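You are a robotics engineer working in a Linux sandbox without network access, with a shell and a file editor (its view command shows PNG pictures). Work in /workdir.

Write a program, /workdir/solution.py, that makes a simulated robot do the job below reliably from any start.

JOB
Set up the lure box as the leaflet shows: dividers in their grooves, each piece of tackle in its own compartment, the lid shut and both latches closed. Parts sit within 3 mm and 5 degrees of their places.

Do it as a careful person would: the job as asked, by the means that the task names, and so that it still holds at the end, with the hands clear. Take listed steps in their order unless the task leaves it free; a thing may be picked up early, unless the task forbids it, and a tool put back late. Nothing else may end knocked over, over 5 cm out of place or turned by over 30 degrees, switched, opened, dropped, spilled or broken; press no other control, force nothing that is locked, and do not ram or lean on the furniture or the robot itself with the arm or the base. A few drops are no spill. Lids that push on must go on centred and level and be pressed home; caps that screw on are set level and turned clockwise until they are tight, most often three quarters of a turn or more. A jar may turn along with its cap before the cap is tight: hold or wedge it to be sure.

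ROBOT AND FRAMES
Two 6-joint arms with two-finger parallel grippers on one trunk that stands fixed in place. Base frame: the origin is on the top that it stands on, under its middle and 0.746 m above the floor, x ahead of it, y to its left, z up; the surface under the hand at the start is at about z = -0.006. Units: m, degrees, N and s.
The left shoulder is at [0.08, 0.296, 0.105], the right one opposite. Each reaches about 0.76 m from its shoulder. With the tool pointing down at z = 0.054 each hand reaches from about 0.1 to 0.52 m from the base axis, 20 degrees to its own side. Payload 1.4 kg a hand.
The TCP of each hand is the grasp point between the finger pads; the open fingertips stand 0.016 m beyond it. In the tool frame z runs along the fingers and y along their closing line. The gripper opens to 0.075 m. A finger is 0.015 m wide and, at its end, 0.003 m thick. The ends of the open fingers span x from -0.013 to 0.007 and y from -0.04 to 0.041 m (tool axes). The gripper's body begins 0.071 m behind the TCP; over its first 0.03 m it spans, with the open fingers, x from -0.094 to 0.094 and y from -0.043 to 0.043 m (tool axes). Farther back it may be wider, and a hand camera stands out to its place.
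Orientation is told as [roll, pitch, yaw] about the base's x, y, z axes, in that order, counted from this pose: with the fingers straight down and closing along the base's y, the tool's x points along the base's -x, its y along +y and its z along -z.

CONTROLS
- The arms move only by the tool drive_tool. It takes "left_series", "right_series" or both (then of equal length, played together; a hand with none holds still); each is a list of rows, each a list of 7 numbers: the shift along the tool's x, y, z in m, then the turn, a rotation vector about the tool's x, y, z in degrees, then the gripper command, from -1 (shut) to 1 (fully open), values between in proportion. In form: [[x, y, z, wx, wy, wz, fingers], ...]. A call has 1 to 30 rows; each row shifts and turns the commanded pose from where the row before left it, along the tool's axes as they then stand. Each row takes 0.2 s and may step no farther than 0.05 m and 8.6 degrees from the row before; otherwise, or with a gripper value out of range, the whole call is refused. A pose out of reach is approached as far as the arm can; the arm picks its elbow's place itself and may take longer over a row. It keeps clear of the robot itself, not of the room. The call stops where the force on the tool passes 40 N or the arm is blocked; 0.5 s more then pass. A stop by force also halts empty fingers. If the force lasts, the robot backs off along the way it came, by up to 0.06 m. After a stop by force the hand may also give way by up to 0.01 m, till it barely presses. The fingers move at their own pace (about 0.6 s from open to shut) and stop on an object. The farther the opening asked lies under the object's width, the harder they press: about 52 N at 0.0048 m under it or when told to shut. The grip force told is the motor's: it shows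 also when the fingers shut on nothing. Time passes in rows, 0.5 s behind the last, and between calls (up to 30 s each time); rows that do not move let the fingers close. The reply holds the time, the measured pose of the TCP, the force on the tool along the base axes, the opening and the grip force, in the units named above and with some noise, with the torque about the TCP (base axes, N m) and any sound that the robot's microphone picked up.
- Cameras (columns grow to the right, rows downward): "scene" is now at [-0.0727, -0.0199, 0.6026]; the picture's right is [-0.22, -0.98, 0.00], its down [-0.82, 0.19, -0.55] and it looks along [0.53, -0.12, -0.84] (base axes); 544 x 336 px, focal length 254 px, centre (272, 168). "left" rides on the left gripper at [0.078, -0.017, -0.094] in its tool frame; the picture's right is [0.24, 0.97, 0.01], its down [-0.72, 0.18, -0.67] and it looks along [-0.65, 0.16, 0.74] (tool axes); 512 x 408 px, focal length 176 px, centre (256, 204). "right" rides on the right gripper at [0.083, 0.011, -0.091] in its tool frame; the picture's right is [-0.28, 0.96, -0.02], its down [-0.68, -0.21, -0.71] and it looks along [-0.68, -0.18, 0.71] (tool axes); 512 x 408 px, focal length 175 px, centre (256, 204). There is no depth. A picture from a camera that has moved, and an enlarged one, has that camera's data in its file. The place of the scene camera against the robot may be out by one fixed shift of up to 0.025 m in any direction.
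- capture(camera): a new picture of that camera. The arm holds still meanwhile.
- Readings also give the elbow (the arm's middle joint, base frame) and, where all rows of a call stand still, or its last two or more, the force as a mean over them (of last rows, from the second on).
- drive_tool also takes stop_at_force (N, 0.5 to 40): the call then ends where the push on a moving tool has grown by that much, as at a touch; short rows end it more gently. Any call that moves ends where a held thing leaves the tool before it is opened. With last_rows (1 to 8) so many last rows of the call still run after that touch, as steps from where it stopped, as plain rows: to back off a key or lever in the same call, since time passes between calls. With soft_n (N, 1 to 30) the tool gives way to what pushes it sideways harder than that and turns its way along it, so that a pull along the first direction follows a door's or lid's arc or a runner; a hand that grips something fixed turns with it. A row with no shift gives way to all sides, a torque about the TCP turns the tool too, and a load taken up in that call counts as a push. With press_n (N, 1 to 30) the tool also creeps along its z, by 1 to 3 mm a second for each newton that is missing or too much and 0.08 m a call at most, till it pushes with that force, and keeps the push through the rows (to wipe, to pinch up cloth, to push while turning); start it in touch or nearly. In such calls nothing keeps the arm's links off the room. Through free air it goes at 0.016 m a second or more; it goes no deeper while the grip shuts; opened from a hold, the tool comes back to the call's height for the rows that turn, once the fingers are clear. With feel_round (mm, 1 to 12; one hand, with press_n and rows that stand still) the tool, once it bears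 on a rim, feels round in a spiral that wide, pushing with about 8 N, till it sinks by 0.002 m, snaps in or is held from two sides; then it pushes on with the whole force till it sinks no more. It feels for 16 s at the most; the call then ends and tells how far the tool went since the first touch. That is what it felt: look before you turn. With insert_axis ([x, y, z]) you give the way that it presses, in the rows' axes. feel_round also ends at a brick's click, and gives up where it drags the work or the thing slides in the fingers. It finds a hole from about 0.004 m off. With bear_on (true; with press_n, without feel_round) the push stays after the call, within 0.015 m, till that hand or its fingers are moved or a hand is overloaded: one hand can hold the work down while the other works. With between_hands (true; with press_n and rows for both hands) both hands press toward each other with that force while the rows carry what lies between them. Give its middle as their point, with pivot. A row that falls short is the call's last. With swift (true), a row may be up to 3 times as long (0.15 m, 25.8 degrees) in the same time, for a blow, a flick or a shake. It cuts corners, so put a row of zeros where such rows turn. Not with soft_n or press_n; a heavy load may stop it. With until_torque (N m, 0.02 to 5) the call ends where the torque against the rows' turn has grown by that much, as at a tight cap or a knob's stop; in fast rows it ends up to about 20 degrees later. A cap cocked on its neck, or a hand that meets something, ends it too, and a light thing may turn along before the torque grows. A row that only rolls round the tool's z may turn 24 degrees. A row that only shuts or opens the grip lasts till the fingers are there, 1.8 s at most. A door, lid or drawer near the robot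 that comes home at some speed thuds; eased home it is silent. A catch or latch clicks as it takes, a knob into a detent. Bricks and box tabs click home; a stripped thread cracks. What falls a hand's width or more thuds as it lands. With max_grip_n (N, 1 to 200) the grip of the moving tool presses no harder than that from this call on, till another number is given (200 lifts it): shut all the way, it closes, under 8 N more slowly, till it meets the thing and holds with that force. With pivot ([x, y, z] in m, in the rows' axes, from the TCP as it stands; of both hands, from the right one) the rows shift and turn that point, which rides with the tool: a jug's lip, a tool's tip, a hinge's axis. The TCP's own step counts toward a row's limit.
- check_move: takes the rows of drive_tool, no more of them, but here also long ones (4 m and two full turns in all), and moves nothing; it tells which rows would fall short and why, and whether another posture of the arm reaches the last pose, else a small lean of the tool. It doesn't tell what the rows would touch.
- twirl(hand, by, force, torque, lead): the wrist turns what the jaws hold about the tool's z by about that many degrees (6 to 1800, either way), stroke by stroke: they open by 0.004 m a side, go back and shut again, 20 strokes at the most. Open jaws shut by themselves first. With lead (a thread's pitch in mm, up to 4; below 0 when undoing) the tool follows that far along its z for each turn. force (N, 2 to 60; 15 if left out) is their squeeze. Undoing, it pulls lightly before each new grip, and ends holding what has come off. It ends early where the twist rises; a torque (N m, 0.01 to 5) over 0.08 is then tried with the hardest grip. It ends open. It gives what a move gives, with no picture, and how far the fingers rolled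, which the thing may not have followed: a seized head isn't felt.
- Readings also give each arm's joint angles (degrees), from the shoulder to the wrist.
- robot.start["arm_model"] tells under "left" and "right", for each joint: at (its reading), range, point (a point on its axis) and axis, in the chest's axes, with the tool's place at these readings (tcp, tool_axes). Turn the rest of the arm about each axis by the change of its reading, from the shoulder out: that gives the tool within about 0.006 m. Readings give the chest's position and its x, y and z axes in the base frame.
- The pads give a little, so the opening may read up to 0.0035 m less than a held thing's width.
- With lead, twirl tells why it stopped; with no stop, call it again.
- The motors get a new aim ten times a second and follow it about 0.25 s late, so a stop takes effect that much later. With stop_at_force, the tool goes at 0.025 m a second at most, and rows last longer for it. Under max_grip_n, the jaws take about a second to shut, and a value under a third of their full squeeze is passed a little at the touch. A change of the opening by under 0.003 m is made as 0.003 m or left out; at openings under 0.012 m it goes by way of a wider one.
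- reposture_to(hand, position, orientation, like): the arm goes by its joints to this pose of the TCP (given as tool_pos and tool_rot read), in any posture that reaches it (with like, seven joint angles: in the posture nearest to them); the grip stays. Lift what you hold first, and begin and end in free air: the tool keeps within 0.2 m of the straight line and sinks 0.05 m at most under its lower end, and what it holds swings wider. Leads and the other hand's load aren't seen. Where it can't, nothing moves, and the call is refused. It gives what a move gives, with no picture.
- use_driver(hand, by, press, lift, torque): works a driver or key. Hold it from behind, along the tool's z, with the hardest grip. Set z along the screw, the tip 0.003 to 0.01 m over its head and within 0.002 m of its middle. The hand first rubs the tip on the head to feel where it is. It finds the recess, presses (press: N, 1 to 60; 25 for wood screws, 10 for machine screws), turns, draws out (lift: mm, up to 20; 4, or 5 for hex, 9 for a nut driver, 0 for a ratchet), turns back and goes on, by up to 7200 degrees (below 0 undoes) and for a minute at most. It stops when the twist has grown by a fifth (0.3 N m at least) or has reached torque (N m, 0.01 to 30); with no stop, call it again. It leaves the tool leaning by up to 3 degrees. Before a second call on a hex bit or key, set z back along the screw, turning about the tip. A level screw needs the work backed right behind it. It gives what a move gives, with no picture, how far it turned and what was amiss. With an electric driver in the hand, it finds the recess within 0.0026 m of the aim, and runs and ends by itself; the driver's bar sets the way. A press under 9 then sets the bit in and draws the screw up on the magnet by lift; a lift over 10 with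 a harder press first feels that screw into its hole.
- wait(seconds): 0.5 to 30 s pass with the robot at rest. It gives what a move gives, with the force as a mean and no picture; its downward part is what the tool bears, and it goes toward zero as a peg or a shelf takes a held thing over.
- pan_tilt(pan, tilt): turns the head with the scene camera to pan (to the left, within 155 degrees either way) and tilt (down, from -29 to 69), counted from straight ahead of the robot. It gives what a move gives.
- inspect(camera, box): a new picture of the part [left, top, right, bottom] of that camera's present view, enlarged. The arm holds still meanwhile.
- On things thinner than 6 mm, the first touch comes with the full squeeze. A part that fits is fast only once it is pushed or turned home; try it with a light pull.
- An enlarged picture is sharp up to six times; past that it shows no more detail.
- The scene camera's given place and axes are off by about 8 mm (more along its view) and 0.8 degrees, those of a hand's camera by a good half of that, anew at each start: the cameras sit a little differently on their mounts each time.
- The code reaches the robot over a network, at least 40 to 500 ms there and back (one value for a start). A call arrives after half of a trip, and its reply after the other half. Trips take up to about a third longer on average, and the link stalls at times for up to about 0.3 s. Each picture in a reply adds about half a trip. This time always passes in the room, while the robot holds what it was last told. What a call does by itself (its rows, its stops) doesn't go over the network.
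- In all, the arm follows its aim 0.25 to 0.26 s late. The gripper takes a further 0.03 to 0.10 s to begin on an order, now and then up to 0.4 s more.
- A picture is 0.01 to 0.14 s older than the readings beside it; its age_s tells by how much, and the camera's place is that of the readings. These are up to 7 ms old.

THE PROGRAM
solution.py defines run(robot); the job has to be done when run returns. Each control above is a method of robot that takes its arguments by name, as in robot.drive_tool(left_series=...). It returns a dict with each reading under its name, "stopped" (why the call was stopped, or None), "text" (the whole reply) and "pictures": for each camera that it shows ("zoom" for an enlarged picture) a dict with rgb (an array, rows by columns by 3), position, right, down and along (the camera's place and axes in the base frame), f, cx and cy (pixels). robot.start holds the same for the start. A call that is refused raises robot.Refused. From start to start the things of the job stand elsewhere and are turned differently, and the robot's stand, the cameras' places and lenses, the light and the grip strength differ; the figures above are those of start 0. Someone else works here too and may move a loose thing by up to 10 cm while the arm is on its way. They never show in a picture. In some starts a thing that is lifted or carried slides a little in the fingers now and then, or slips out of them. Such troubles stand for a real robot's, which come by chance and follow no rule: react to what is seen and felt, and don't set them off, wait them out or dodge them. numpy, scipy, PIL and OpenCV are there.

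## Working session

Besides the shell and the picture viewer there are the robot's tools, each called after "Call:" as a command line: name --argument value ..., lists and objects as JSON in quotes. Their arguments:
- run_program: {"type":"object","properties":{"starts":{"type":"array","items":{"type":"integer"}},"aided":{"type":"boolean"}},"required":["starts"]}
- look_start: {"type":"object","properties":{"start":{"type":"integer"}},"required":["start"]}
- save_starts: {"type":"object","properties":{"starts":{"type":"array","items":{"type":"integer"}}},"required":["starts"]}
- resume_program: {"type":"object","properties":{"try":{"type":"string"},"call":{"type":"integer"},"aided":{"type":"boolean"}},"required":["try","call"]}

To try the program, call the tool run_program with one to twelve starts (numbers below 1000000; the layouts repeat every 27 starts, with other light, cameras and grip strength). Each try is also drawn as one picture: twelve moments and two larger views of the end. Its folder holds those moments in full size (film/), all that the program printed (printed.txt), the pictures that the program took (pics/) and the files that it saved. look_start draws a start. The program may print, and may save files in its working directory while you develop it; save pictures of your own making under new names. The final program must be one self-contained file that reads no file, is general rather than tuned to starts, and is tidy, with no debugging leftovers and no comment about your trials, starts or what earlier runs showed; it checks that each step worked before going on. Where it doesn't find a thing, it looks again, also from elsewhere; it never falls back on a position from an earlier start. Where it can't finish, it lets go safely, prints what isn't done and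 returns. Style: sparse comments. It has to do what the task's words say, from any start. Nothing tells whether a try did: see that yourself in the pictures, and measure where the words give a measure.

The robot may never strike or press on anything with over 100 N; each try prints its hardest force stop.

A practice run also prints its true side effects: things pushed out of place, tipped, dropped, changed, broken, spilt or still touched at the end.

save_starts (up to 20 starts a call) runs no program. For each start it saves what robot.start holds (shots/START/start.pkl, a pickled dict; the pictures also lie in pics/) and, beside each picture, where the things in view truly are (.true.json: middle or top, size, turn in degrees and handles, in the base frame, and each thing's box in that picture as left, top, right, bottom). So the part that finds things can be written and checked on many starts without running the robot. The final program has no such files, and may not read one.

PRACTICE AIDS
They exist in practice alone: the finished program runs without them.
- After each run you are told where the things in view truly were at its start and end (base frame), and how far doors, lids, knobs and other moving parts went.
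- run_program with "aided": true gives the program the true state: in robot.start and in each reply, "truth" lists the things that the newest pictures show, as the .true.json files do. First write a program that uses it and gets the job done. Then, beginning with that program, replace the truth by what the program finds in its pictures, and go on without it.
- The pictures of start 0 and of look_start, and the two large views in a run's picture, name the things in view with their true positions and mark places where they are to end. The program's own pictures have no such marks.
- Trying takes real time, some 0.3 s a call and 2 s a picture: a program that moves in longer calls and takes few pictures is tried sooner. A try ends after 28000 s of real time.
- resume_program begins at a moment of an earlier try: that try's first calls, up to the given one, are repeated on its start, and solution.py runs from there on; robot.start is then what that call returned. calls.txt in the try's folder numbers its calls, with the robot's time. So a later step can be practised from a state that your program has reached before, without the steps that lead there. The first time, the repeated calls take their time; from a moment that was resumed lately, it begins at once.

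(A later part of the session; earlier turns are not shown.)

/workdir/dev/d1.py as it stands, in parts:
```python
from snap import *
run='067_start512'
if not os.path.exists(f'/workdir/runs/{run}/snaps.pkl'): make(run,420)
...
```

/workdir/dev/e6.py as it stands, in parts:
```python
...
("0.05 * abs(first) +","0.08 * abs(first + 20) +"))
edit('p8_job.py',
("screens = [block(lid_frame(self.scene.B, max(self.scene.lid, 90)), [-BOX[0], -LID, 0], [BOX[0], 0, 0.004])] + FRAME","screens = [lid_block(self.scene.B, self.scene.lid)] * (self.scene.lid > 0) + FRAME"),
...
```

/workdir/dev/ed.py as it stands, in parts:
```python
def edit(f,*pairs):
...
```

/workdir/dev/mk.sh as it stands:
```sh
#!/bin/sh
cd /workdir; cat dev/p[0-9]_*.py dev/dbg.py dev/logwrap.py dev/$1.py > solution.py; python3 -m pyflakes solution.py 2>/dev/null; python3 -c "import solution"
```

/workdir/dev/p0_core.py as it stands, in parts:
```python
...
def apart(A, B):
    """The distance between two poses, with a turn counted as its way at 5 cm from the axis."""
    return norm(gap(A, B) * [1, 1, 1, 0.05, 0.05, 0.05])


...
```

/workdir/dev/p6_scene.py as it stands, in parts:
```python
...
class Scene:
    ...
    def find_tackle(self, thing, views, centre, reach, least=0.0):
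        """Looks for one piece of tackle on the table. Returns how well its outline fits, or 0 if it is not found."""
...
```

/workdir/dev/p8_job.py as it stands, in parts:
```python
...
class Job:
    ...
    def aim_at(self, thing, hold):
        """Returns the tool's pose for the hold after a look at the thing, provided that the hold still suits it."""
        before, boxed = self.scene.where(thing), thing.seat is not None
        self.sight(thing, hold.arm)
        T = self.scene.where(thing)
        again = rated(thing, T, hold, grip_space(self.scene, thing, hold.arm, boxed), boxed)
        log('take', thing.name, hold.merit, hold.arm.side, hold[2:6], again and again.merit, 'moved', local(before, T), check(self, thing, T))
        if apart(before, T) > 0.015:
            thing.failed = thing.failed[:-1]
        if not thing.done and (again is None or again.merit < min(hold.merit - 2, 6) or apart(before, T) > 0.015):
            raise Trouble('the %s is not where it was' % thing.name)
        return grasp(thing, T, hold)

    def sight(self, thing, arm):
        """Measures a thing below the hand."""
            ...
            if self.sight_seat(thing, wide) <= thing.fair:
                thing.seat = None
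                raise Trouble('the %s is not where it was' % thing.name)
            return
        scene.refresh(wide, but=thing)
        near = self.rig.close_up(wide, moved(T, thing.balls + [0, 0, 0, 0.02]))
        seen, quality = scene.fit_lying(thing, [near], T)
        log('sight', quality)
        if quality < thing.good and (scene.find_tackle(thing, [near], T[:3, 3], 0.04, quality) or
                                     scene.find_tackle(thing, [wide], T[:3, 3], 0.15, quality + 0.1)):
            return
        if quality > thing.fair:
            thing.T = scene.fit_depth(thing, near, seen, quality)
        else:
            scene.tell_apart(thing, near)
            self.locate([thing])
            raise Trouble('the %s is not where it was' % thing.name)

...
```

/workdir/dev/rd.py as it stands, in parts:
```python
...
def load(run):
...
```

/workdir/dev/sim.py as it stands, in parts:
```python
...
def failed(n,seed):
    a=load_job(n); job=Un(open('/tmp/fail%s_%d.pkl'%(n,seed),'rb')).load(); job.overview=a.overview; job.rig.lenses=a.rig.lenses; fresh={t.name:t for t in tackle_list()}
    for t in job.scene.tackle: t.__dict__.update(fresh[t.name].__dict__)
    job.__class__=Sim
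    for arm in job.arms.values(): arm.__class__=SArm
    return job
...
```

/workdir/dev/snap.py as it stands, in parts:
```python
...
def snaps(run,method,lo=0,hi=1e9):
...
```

```bash
cd /workdir; cat dev/p7_plan.py | head -175; cat dev/fin.sh dev/final.sh dev/ed.py
```

```text
# ---------------------------------------------------------------- choosing grasps

PAD = np.array([-0.001, 0.0, TIP - 0.005])
TILTS = (0, -8, -15, -22, -30, -36, -42, -43.5, -45, -48, -51, 10, 20, 30, 40)
Hold = namedtuple('Hold', 'merit arm tilt lean shift yaw out')


def leeway(way):
    """The degrees by which these joint settings stay off the joints' limits and off the stretched elbow."""
    return np.minimum(np.array(way) - Q_LOW - [0, 0, 19, 0, 0, 0], Q_HIGH - way).min()


def grasp(thing, T, hold):
    """The tool's pose for a hold on the thing at T. The flattest holds, for the farthest reach, stay short of its middle."""
    R = rz(hold.yaw) @ rx(hold.lean) @ DOWN @ ry(hold.tilt)
    low = ((FINGER[:, :3] - PAD) @ (R[2] * [1, 0, 1]) - FINGER[:, 3]).min() - abs(R[2, 1]) * (thing.width + thing.slack) / 2
    short = ramp(hold.tilt, -42, -45) * (0.003 + 0.2 * thing.width) * unit(R[:, 2] * [1, 1, 0])
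    return T @ pose([hold.shift, 0, max(thing.grip, 0.0025 - low)] - R @ PAD - short, R)


def offset_in(tool, G):
    """How far a thing sits off its hold when the fingers close at tool instead of G; they centre it on their line."""
    miss = inv(tool) @ G
    return pose(miss[:3, 3] * [1, 0, 1], rot(rotvec(miss[:3, :3]) * [0, 1, 0]))


def rated(thing, T, hold, space, boxed):
    """The hold with its merit (about the clearance in mm) and its way out, or None where it is impossible."""
    G, best = grasp(thing, T, hold), None
    q = hold.arm.solve(G, 2)
    room, own = (-1, -1) if q is None else space.gaps(q)
    if T[2, 2] < 0.96:
        ground = apply(T, thing.grip * UP)[2] - min(thing.grip, thing.width / 2)
        room = min(room, 3 * ((moved(G, space.hand) @ [0, 0, 1, -1]).min() - ground - 0.002))
    if min(room, own) < -0.001:
        return None
    ways = [0.035 * UP] if isinstance(thing, Divider) and not boxed else [0.05 * UP, 0.045 * unit(UP - 2 * G[:3, 2]) + 0.007 * UP][:2 - boxed]
    # A bait's tapering tail is the least sure place to hold it.
    off_centre = 300 * abs(hold.shift) + 5 * (hold.shift > 0.01)
    for out in ways:
        above = hold.arm.solve(shifted(G, out), 2)
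        if above is not None:
            least, own_least = np.minimum((room, own), space.gaps(above))
            limit = min(leeway([q, above]), 10)
            awkward = 0.03 * abs(hold.tilt) + 2 * ramp(hold.tilt, -42, -45) + 0.15 * abs(hold.lean) + off_centre
            merit = (1000 * min(3 * least + 0.004 if boxed else least, 0.012, own_least / 2, 0.0015 * limit) +
                     0.2 * limit - awkward - ramp(q[2], 48, 28))
            if min(least, own_least) > -0.001 and (best is None or merit > best.merit + 0.5):
                best = hold._replace(merit=merit, out=out)
    return best


def grip_space(scene, thing, arm, boxed):
    """The free space for a hand at the thing. Nothing else may come between the fingers with a piece of tackle."""
    width = min(OPEN, thing.width + (thing.play - 0.001 if boxed else thing.slack))
    span = beads(*([PAD[0], side * (width / 2 - 0.003), PAD[2], 0.003] for side in (-1, 1)), 11) if thing in scene.tackle else None
    return scene.space(arm, width, span, [thing], dip=0.02, planning=True)


def much_alike(a, b):
    return a.arm is b.arm and abs(a.tilt - b.tilt) < 10 and abs(wrap(a.yaw - b.yaw)) < 20


def holds(scene, thing, T, boxed, styles=None):
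    """All holds on the thing at T, best first; those that have failed count less. A style is (arm, tilt, lean, shift)."""
    styles = styles or list(itertools.product(scene.rig.able, TILTS, thing.leans, thing.shifts[:1 if boxed else None]))
    spaces = {arm: grip_space(scene, thing, arm, boxed) for arm in {style[0] for style in styles}}
    found = [rated(thing, T, Hold(0, *style, yaw, None), spaces[style[0]], boxed) for style in styles for yaw in thing.yaws]
    found = [hold._replace(merit=hold.merit - 1.5 * sum(much_alike(hold, other) for other in thing.failed)) for hold in found if hold]
    return sorted(found, key=lambda hold: -hold.merit)


def styles_of(found, count):
    """The best few styles of each arm among these holds."""
    styles = list(dict.fromkeys(hold[1:5] for hold in found))
    return [s for k, s in enumerate(styles) if sum(better[0] is s[0] for better in styles[:k]) < count]


def top(found):
    return found[0][0] if found else -np.inf


def pairs(thing, firsts, lasts):
    """(merit, first, last) for the holds at two places that are one and the same in the hand, best first."""
    def kind(hold):
        return hold[1:5 if thing.alike else 6]

    best = {kind(hold): hold for hold in reversed(lasts)}
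    found = [(a, best[kind(a)]) for a in firsts if kind(a) in best]
    return sorted([(min(a.merit, b.merit) + 0.1 * (a.merit + b.merit) - 3 * (not a.arm.calibrated), a, b) for a, b in found],
                  key=lambda leg: -leg[0])


def stopover(scene, thing, firsts, lasts, spots):
    """A place on the table where the thing can be taken anew: (merit, the legs that lead there, its pose)."""
    styles, (P, room), best = [styles_of(firsts, 4), styles_of(lasts, 3)], spots, (-np.inf, [], None)
    if not (firsts and lasts):
        return best
    start = firsts[0].arm.T if scene.where(thing) is None else scene.where(thing)
    cost = 0.08 * (norm(P - start[:3, 3], axis=1) + norm(P - scene.B[:3, 3], axis=1)) - np.minimum(room, 0.11)
    for hold in (max(found, key=lambda hold: hold.merit + 3 * hold.arm.calibrated) for found in (firsts, lasts)):
        cost += 4 * (norm(P[:, :2] - ARM_BASE[hold.arm.side][:2], axis=1) - 0.33 + 0.003 * hold.tilt) ** 2
    for k in range(min(len(P), 70)):
        p = P[np.argmin(cost)]
        cost += 0.1 * np.exp(-(norm(P - p, axis=1) / 0.025) ** 2)
        for yaw in [0] if thing.alike else range(0, 360, 30):
            S = pose(p, rz(yaw))
            there = pairs(thing, firsts, holds(scene, thing, S, False, styles[0]))
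            onward = there and pairs(thing, holds(scene, thing, S, False, styles[1]), lasts)
            if onward:
                merits = top(there), top(onward)
                best = max(best, (0.9 * min(merits) + 0.1 * max(merits), there, S), key=lambda found: found[0])
        if best[0] > min(top(firsts), top(lasts)) - 0.2 * k:
            break
    return best


# ---------------------------------------------------------------- sliding the box or the rack

Slide = namedtuple('Slide', 'merit goal handle hold in_the_way')


def poses_around(T, reach, step, turns):
    """Poses near T, each with the length of the way there."""
    steps = np.arange(-reach, reach + 1e-6, step)
    return [(np.hypot(x, y) + 0.002 * abs(a), nudged(T, [x, y, 0, 0, 0, rad(a)])) for x in steps for y in steps for a in turns]


def best_slide(scene, body, goals, worth, view, movable):
    """The best slide of a body to one of the goals (cost, pose); worth(scene) rates the outcome, up to 10.

    Only the movable tackle may be in its way.
    """
    start, outline = scene.pose_of(body), OUTLINES[body]
    loose = [t for t in scene.dividers + scene.tackle if t.T is not None]
    solids = Solids([t.solid(t.T) for t in loose] + scene.supposing(body, pose(9 * UP)).blocks(loose) + FRAME)
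    view, options = scene.mask(view, [(T, half + 0.01, r) for T, half, r in scene.blocks()]), []
    needed = np.minimum(solids.distances(apply(start, outline[:, :3])).min(1) - 0.002, 0.016)
    for cost, goal in goals:
        swept = np.vstack([apply(T, outline[:, :3]) for T in between(start, goal, 7)[1:]])
        hit = solids.distances(swept).min(1) < needed
        in_the_way = list(itertools.compress(loose, hit))
        if not hit[len(loose):].any() and all(t in movable for t in in_the_way):
            strange = (gather([view], 'pale', swept[swept[:, 2] < scene.z + 0.03], 1.0) < 0.3).mean()
            options.append((cost + 0.15 * len(in_the_way) + 2 * strange, goal, in_the_way))
    best = Slide(-12, None, None, None, None)
    for cost, goal, in_the_way in sorted(options, key=lambda option: option[0]):
        if 10 - 30 * cost <= best.merit:
            break
        merit = min(worth(scene.supposing(body, goal)), 10) - 30 * cost
        for k, handle in enumerate(HANDLES[body]):
            if merit - 0.1 * k <= best.merit:
                break
            found = None
            for there in (scene.supposing(body, T) for T in between(start, goal, 3)):
                here = holds(there, handle, there.where(handle), body == 'box', found and styles_of(found, 20))
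                found = here if found is None else [first._replace(merit=m) for m, first, _ in pairs(handle, found, here)]
                if not found:
                    break
            if merit - 0.1 * k + min(top(found) - 7, 0) > best.merit:
                best = Slide(merit - 0.1 * k + min(top(found) - 7, 0), goal, handle, found[0], in_the_way)
    return best if best.hold else None


# ---------------------------------------------------------------- strokes for the lid and the latches

CAGE, CAGE_DEPTH, PINCH = 0.06, 0.02, 0.045
Stroke = namedtuple('Stroke', 'merit arm style')


def fingertips(B, point, lean, yaw, tilt):
    """The tool's pose with the fingertips' middle at a point of the box."""
    R = rx(lean) @ ry(tilt) @ rz(yaw) @ DOWN
#!/bin/sh
# fin.sh RUN: the last look at each part
for d in /workdir/runs/$1_*; do echo "${d##*start} $(sed -n '/== check the filled/,$p' $d/out.txt | grep ' seat \|rolled\|keeled' | python3 -c "
import sys,re
o=[]
for l in sys.stdin:
    m=re.search(r'seat (.*) (\S+) \[(.*)\]',l)
    if m:
        v=[float(x) for x in m[3].split()]
        if 'divider' not in m[1] or max(map(abs,v))>1.5: o.append('%s %.2f:%.1f/%.0f'%(''.join(w[0] for w in m[1].split()),float(m[2]),(v[0]**2+v[1]**2)**.5,max(map(abs,v[3:]))))
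    else: o.append(l.split()[2][:1].upper())
print(' '.join(o).replace(' 0.',' .'))")"; done
#!/bin/sh
cd /workdir; cat dev/p[0-9]_*.py | grep -v '^ *log(\|#D$' > solution.py; python3 -c "import solution"; wc solution.py
def edit(f,*pairs):
    p='/workdir/dev/'+f; s=open(p).read()
    for a,b in pairs:
        if isinstance(a,tuple):
            assert s.count(a[0])==1,(f,a,s.count(a[0])); i=s.index(a[0]); j=s.index(a[1],i) if a[1] else len(s); s=s[:i]+b+s[j:]
        else:
            assert s.count(a)==1,(f,a,s.count(a)); s=s.replace(a,b)
    open(p,'w').write(s)
```

```bash
cd /workdir/dev; cat > e1.py <<'E'
from ed import edit
edit('p8_job.py',
("""        if quality < thing.good and (scene.find_tackle(thing, [near], T[:3, 3], 0.04, quality) or
                                     scene.find_tackle(thing, [wide], T[:3, 3], 0.15, quality + 0.1)):
            return
""","""        if quality < thing.good:
            better = scene.find_tackle(thing, [near], T[:3, 3], 0.04, quality)
            if better:
                seen, quality = thing.T, better
            elif scene.find_tackle(thing, [wide], T[:3, 3], 0.15, quality + 0.1):
                return
"""),
("""        if apart(before, T) > 0.015:
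            thing.failed = thing.failed[:-1]
        if not thing.done and (again is None or again.merit < min(hold.merit - 2, 6) or apart(before, T) > 0.015):
""","""        elsewhere = apart(before, T) > (0.015 if thing.T is None else 0.024)
        if elsewhere:
            thing.failed = thing.failed[:-1]
        if not thing.done and (elsewhere or again is None or again.merit < min(hold.merit - 2, 6)):
"""))
E
python3 e1.py; cat lib.py | head -20; cat > d2.py <<'E'
from snap import *
run='067_start512'
for i,job,(thing,arm) in snaps(run,'sight',330,420):
    T=thing.T
    try: job.sight(thing,arm)
    except Exception as e: print(repr(e))
    print(i,T[:3,3].round(4),thing.T[:3,3].round(4))
E
timeout 500 python3 d2.py 2>&1 | grep -v "rolled\|found\|refresh"
```

```text
from scipy.optimize import least_squares
import glob,sys
sys.path.insert(0,'/workdir/dev')
from rd import *
from mont import mont
import truth
exec(compile(''.join(open(f).read() for f in sorted(glob.glob('/workdir/dev/p[0-9]*_*.py'))+['/workdir/dev/dbg.py']),'parts','exec'))

def rect(v,o,a,b,ra,rb,s=5000,gamma=0.6):
    A,Bb=np.meshgrid(np.arange(ra[0],ra[1],1/s),np.arange(rb[1],rb[0],-1/s))
    im=(255*(sample(v.rgb,v.project(np.array(o)+A[...,None]*np.array(a)+Bb[...,None]*np.array(b)))[:,:,::-1]/255)**gamma).astype('u1').copy()
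    st=0.01 if s<9000 else 0.005
    for i in range(int(np.ceil(ra[0]/st)),int(ra[1]/st)+1):
        x=int(round((i*st-ra[0])*s)); cv2.putText(im,'%d'%round(i*st*1e3),(x-8,10),0,0.35,(0,0,255))
        for j in range(int(np.ceil(rb[0]/st)),int(rb[1]/st)+1):
            y=int(round((rb[1]-j*st)*s)); cv2.circle(im,(x,y),1,(0,255,255),-1); cv2.putText(im,'%d'%round(j*st*1e3),(0,y+3),0,0.35,(0,0,255))
    return im

def plot(series,w=400,h=220,title=''):
    im=np.full((h,w,3),255,np.uint8); X=np.concatenate([s[0] for s in series]); Y=np.concatenate([s[1] for s in series])
333 [ 0.6303 -0.4313  0.0006] [ 0.6381 -0.4291  0.0053]
336 [ 0.6381 -0.4291  0.0053] [ 0.6392 -0.4266  0.0068]
354 [ 0.6305 -0.4309  0.0008] [ 0.6393 -0.4289  0.0057]
357 [ 0.6393 -0.4289  0.0057] [ 0.6408 -0.4259  0.007 ]
375 [ 0.6305 -0.4309  0.0008] [ 0.6391 -0.4285  0.0069]
393 [ 0.6306 -0.431   0.0008] [ 0.6396 -0.428   0.0072]
411 [ 0.6305 -0.4309  0.0008] [ 0.6382 -0.4304  0.0052]
414 [ 0.6382 -0.4304  0.0052] [ 0.6392 -0.4266  0.0067]
```

```bash
cd /workdir; for r in 058_start460 060_start487; do echo $r; grep " found " runs/$r/out.txt | head -9 | cut -c1-100; grep -n "FAILED" runs/$r/out.txt | head -3; grep "plan\|== stow\|SLIDE" runs/$r/out.txt | uniq -f2 | tail -14 | cut -c1-120; done; sed -n 1,60p dev/p1_body.py | cut -c1-170; grep -n "ARM_BASE\|Q_LOW\|^TIP\|def fk" dev/p0_core.py
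```

```text
058_start460
47 59 found orange crankbait [ 0.484 -0.387 -0.003] 177.828 1.000 0.310
47 59 found red bobber [ 0.573 -0.284 -0.003] 0.000 0.682 0.193
47 59 found red bobber [ 0.573 -0.284 -0.003] 0.000 0.682 0.193
47 59 found red bobber [ 0.573 -0.284 -0.003] 0.000 0.682 0.193
47 59 found split shot tub [ 0.316 -0.267 -0.003] 0.000 1.000 0.737
47 59 found blue crankbait [ 0.519 -0.449 -0.003] -168.634 0.977 0.301
47 59 found white crankbait [ 0.583 -0.313 -0.003] -82.888 1.130 0.411
55 81 found swivel tub [ 0.281 -1.023 -0.003] 0.000 0.929 0.593
61 95 found red bobber [ 0.666  0.125 -0.003] 0.000 0.584 0.157
258:443 685 FAILED stow the red bobber the red bobber is out of reach
389 631 NO SLIDE box
395 636 NO SLIDE rack
395 636 plan red bobber -inf 10.914 -inf
401 643 NO SLIDE box
407 648 NO SLIDE rack
407 648 plan red bobber -inf 10.914 -inf
413 655 NO SLIDE box
419 660 NO SLIDE rack
419 660 plan red bobber -inf 10.914 -inf
425 667 NO SLIDE box
431 672 NO SLIDE rack
431 672 plan red bobber -inf 10.914 -inf
437 679 NO SLIDE box
443 685 NO SLIDE rack
060_start487
49 73 found orange crankbait [ 0.483 -0.385 -0.005] 178.883 1.000 0.305
49 73 found red bobber [ 0.572 -0.293 -0.005] 0.000 0.540 0.083
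49 73 found split shot tub [ 0.317 -0.266 -0.005] 0.000 1.000 0.723
49 73 found blue crankbait [ 0.518 -0.446 -0.005] -168.676 0.951 0.281
49 73 found blue crankbait [ 0.519 -0.446 -0.005] -167.845 0.952 0.285
49 73 found white crankbait [ 0.58  -0.31  -0.005] -81.791 1.129 0.348
58 89 found blue crankbait [ 0.513 -0.447 -0.005] -170.698 0.955 0.276
58 89 found blue crankbait [ 0.513 -0.447 -0.005] -170.709 0.956 0.276
64 106 found blue crankbait [ 0.519 -0.444 -0.005] -168.919 0.960 0.289
275:421 760 FAILED stow the red bobber the red bobber is out of reach
373 695 plan red bobber -inf 10.914 -inf
379 704 NO SLIDE box
385 712 NO SLIDE rack
385 712 plan red bobber -inf 10.914 -inf
391 720 NO SLIDE box
397 728 NO SLIDE rack
397 728 plan red bobber -inf 10.914 -inf
403 736 NO SLIDE box
409 744 NO SLIDE rack
409 744 plan red bobber -inf 10.914 -inf
415 753 NO SLIDE box
421 760 NO SLIDE rack
427 767 SLIDE box 10.000 [ -1.4   2.6   0.2   0.    0.  -28.2] (0, 0, 0, 180) 17.080 []
444 802 SLIDE rack 9.206 [156.6  23.5   0.2   0.    0.    1.1] (-30, 0, 0, 0) 8.645 []

# ---------------------------------------------------------------- solids: blocks, and balls (x, y, z, radius)

def beads(a, b, n):
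    return np.linspace(np.array(a, float), np.array(b, float), n)


def moved(T, balls):
    return np.c_[apply(T, balls[:, :3]), balls[:, 3]]


def block(T, lo, hi, rounding=0.0):
    """The span from lo to hi in the frame T; its upright edges may be rounded."""
    lo, hi = np.array(lo, float), np.array(hi, float)
    return T @ pose((lo + hi) / 2), (hi - lo) / 2, rounding


def drum(T, radius, bottom, top):
    return block(T, [-radius, -radius, bottom], [radius, radius, top], radius)


def around(balls):
    """A block that holds these balls."""
    middle = balls[:, :3].mean(0)
    axes = np.linalg.svd(balls[:, :3] - middle)[2].T
    local = (balls[:, :3] - middle) @ axes
    return block(pose(middle, axes), (local - balls[:, 3:]).min(0), (local + balls[:, 3:]).max(0))


def corners(b):
    return apply(b[0], b[1] * np.array([[i, j, k] for i in (-1, 1) for j in (-1, 1) for k in (-1, 1)]))


class Solids:
    def __init__(self, blocks):
        self.blocks = list(blocks)
        self.T, self.half, self.rounding = (np.array([b[k] for b in blocks]) for k in range(3))

    def distances(self, P, pick=slice(None)):
        T, half, r = self.T[pick], self.half[pick], self.rounding[pick, None]
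        d = np.abs((P[None] - T[:, None, :3, 3]) @ T[:, :3, :3]) - half[:, None]
        x, y, z = d[..., 0] + r, d[..., 1] + r, d[..., 2]
        flat = np.hypot(np.maximum(x, 0), np.maximum(y, 0)) + np.minimum(np.maximum(x, y), 0) - r
        return np.hypot(np.maximum(flat, 0), np.maximum(z, 0)) + np.minimum(np.maximum(flat, z), 0)

    def clearance(self, balls, most=0.05):
        """The least distance to any of the balls, counted up to most."""
        middle = balls[:, :3].mean(0)
        size = (norm(balls[:, :3] - middle, axis=1) + balls[:, 3]).max()
        near = self.distances(middle[None])[:, 0] < size + most
        return min(most, (self.distances(balls[:, :3], near) - balls[:, 3]).min()) if near.any() else most


# ---------------------------------------------------------------- the robot's body

OPEN, TIP = 0.075, 0.0163


def finger_balls():
    """One finger, its pad in the plane y = 0: a triangle that thickens towards the hand."""
94:ARM_BASE = {'left': np.array([0.06, 0.3, 0.105]), 'right': np.array([0.06, -0.3, 0.105])}
97:Q_LOW = np.array([-148.0, -88, 2, -88, -88, -118])
109:    shoulder = ARM_BASE[side] + SHOULDER * out
115:    points = np.array([ARM_BASE[side], shoulder, elbow, wrist, knuckle, knuckle])
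120:def fk(side, q):
127:    k = T[:3, 3] - R @ FLANGE - ARM_BASE[side]
```

```bash
cd /workdir; sed -n 90,175p dev/p0_core.py; python3 - <<'E'
import json,glob
import numpy as np
for s in (28,109,136,217):
    seen={}
    for f in glob.glob(f'/workdir/shots/{s}/pics/*.true.json'):
        d=json.load(open(f))
        for t in (d if isinstance(d,list) else d.get('things',[])):
            p=t.get('middle') or t.get('top'); seen[t['name']]=p
    print(s,{k[:14]:(round(v[0],2),round(v[1],2),round(float(np.hypot(v[0]-.06,v[1]+.3)),3)) for k,v in seen.items()})
E
grep "found red" runs/060_start487/out.txt | tail -3; grep "found \(yellow\|swivel\|leader\)" runs/060_start487/out.txt | tail -5
```

```text
# ---------------------------------------------------------------- kinematics

ARM_BASE = {'left': np.array([0.06, 0.3, 0.105]), 'right': np.array([0.06, -0.3, 0.105])}
SHOULDER, UPPER, FORE, FORE_BEND, WRIST = 0.02, 0.26403, 0.25225, 13.75, 0.074
FLANGE = np.array([0.044, 0.0, 0.1663])
Q_LOW = np.array([-148.0, -88, 2, -88, -88, -118])
Q_HIGH = np.array([148.0, 118, 175, 88, 88, 118])


def chain(side, q):
    """The tool's pose, and a point on each joint's axis with that axis."""
    Z = rz(q[0])
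    out, across = Z[:, 0], Z[:, 1]

    def link(a):
        return np.sin(rad(a)) * out + np.cos(rad(a)) * UP

    shoulder = ARM_BASE[side] + SHOULDER * out
    elbow = shoulder + UPPER * link(q[1])
    wrist = elbow + FORE * link(q[1] + q[2] - FORE_BEND)
    knuckle = wrist + WRIST * link(q[1] + q[2] + q[3])
    R4 = Z @ ry(q[1] + q[2] + q[3])
    R = R4 @ rx(q[4]) @ rz(q[5])
    points = np.array([ARM_BASE[side], shoulder, elbow, wrist, knuckle, knuckle])
    axes = np.array([UP, across, across, across, R4[:, 0], R[:, 2]])
    return pose(knuckle + R @ FLANGE, R), points, axes


def fk(side, q):
    return chain(side, q)[0]


def ik(side, T):
    """Joint angles for a tool pose, or None where the arm is too short."""
    R = T[:3, :3]
    k = T[:3, 3] - R @ FLANGE - ARM_BASE[side]
    q0 = deg(np.arctan2(k[1], k[0]))
    L = rz(-q0) @ R
    pitch = deg(np.arctan2(L[0, 2], L[2, 2])) % 360
    M = ry(-pitch) @ L
    r = np.hypot(k[0], k[1]) - SHOULDER - WRIST * np.sin(rad(pitch))
    h = k[2] - WRIST * np.cos(rad(pitch))
    c = (r * r + h * h - UPPER ** 2 - FORE ** 2) / (2 * UPPER * FORE)
    if abs(c) > 1:
        return None
    bend = np.arccos(c)
    q1 = deg(np.arctan2(r, h) - np.arctan2(FORE * np.sin(bend), UPPER + FORE * c))
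    q2 = deg(bend) + FORE_BEND
    return np.array([q0, q1, q2, pitch - q1 - q2, deg(np.arctan2(-M[1, 2], M[2, 2])),
                     deg(np.arctan2(-M[0, 1], M[0, 0]))])


def read_pose(reply, side):
    a = reply[side + '_tool_rot']
    return pose(reply[side + '_tool_pos'], rz(a[2]) @ ry(a[1]) @ rx(a[0]) @ DOWN)


def jacobian(side, q):
    """The tool's nudge for a degree of each joint."""
    T, points, axes = chain(side, q)
    return rad(np.vstack([np.cross(axes, T[:3, 3] - points).T, axes.T]))


def joints_near(side, q, T, doubt):
    """Joint angles within about doubt of q that fit the tool's reading T."""
    weight = 1 / np.array([0.0001] * 3 + [0.001] * 3)
    J = jacobian(side, q) * weight[:, None]
    return q + np.linalg.solve(J.T @ J + np.eye(6) / doubt ** 2, J.T @ (weight * gap(fk(side, q), T)))


def read_joints(reply, side):
    q = np.array(reply[side + '_joint angles'])[[0, 1, 3, 4, 5, 6]] - [0, 0, 0, 0, 90, 0]
    if side == 'left':
        q *= [-1, 1, 1, 1, -1, -1]
    return joints_near(side, q, read_pose(reply, side), 0.04)


def weight_torques(side, q):
    T, points, axes = chain(side, q)
    middles = np.vstack([(points[1:4] + points[2:5]) / 2, points[4], apply(T, [-0.04, 0, -0.1])])
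    weights = 9.81 * np.array([1.2, 1.0, 0.45, 0.4, 0.8]) * (np.arange(1, 6) >= np.arange(6)[:, None])
    lever = weights @ middles - weights.sum(1)[:, None] * points
    return lever[:, 0] * axes[:, 1] - lever[:, 1] * axes[:, 0]

215 439 found red bobber [ 0.443 -0.941 -0.006] 0.000 0.448 0.464
456 839 found red bobber [ 0.482 -0.974 -0.006] 0.000 0.523 0.346
456 839 found red bobber [ 0.446 -0.947 -0.006] 0.000 0.455 0.714
273 538 found yellow bobber [ 0.347 -0.819 -0.003] -19.695 0.473 0.403
281 560 found yellow bobber [ 0.366 -0.808 -0.006] 0.000 0.367 0.146
281 560 found yellow bobber [ 0.356 -0.8   -0.006] 0.000 0.345 0.253
446 810 found yellow bobber [ 0.356 -0.803 -0.006] 0.000 0.377 0.430
456 839 found yellow bobber [ 0.358 -0.819  0.001] -2.036 0.450 0.369Traceback (most recent call last):
  File "<stdin>", line 9, in <module>
TypeError: 'NoneType' object is not subscriptable
```

View /workdir/runs/060_start487/film.png

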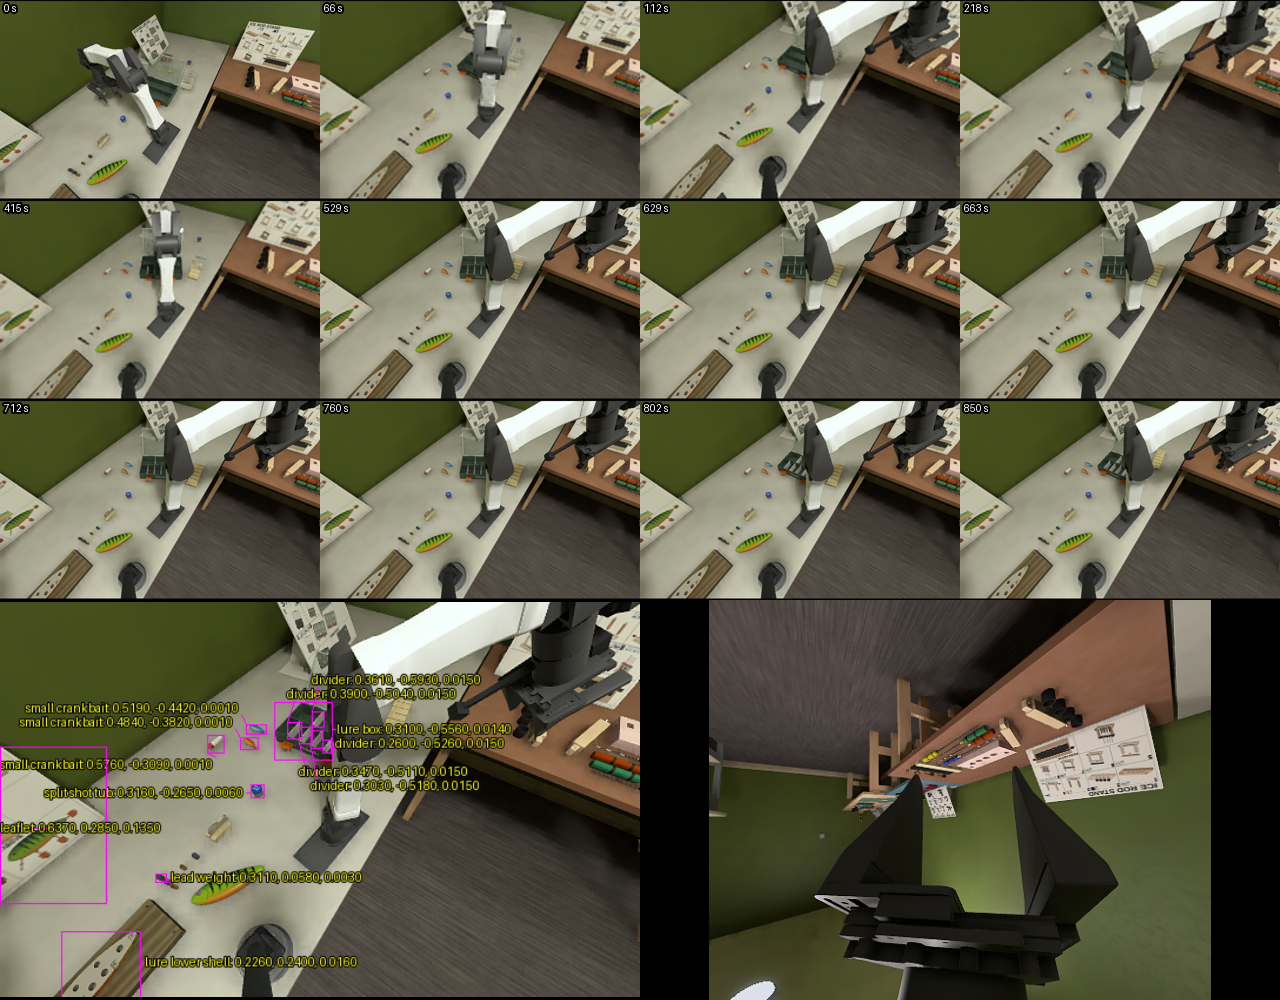

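```bash
cd /workdir; sh dev/mk.sh r10; df -h /workdir | tail -1
```

```text
/dev/vda        252G   25G   57G  31% /
```

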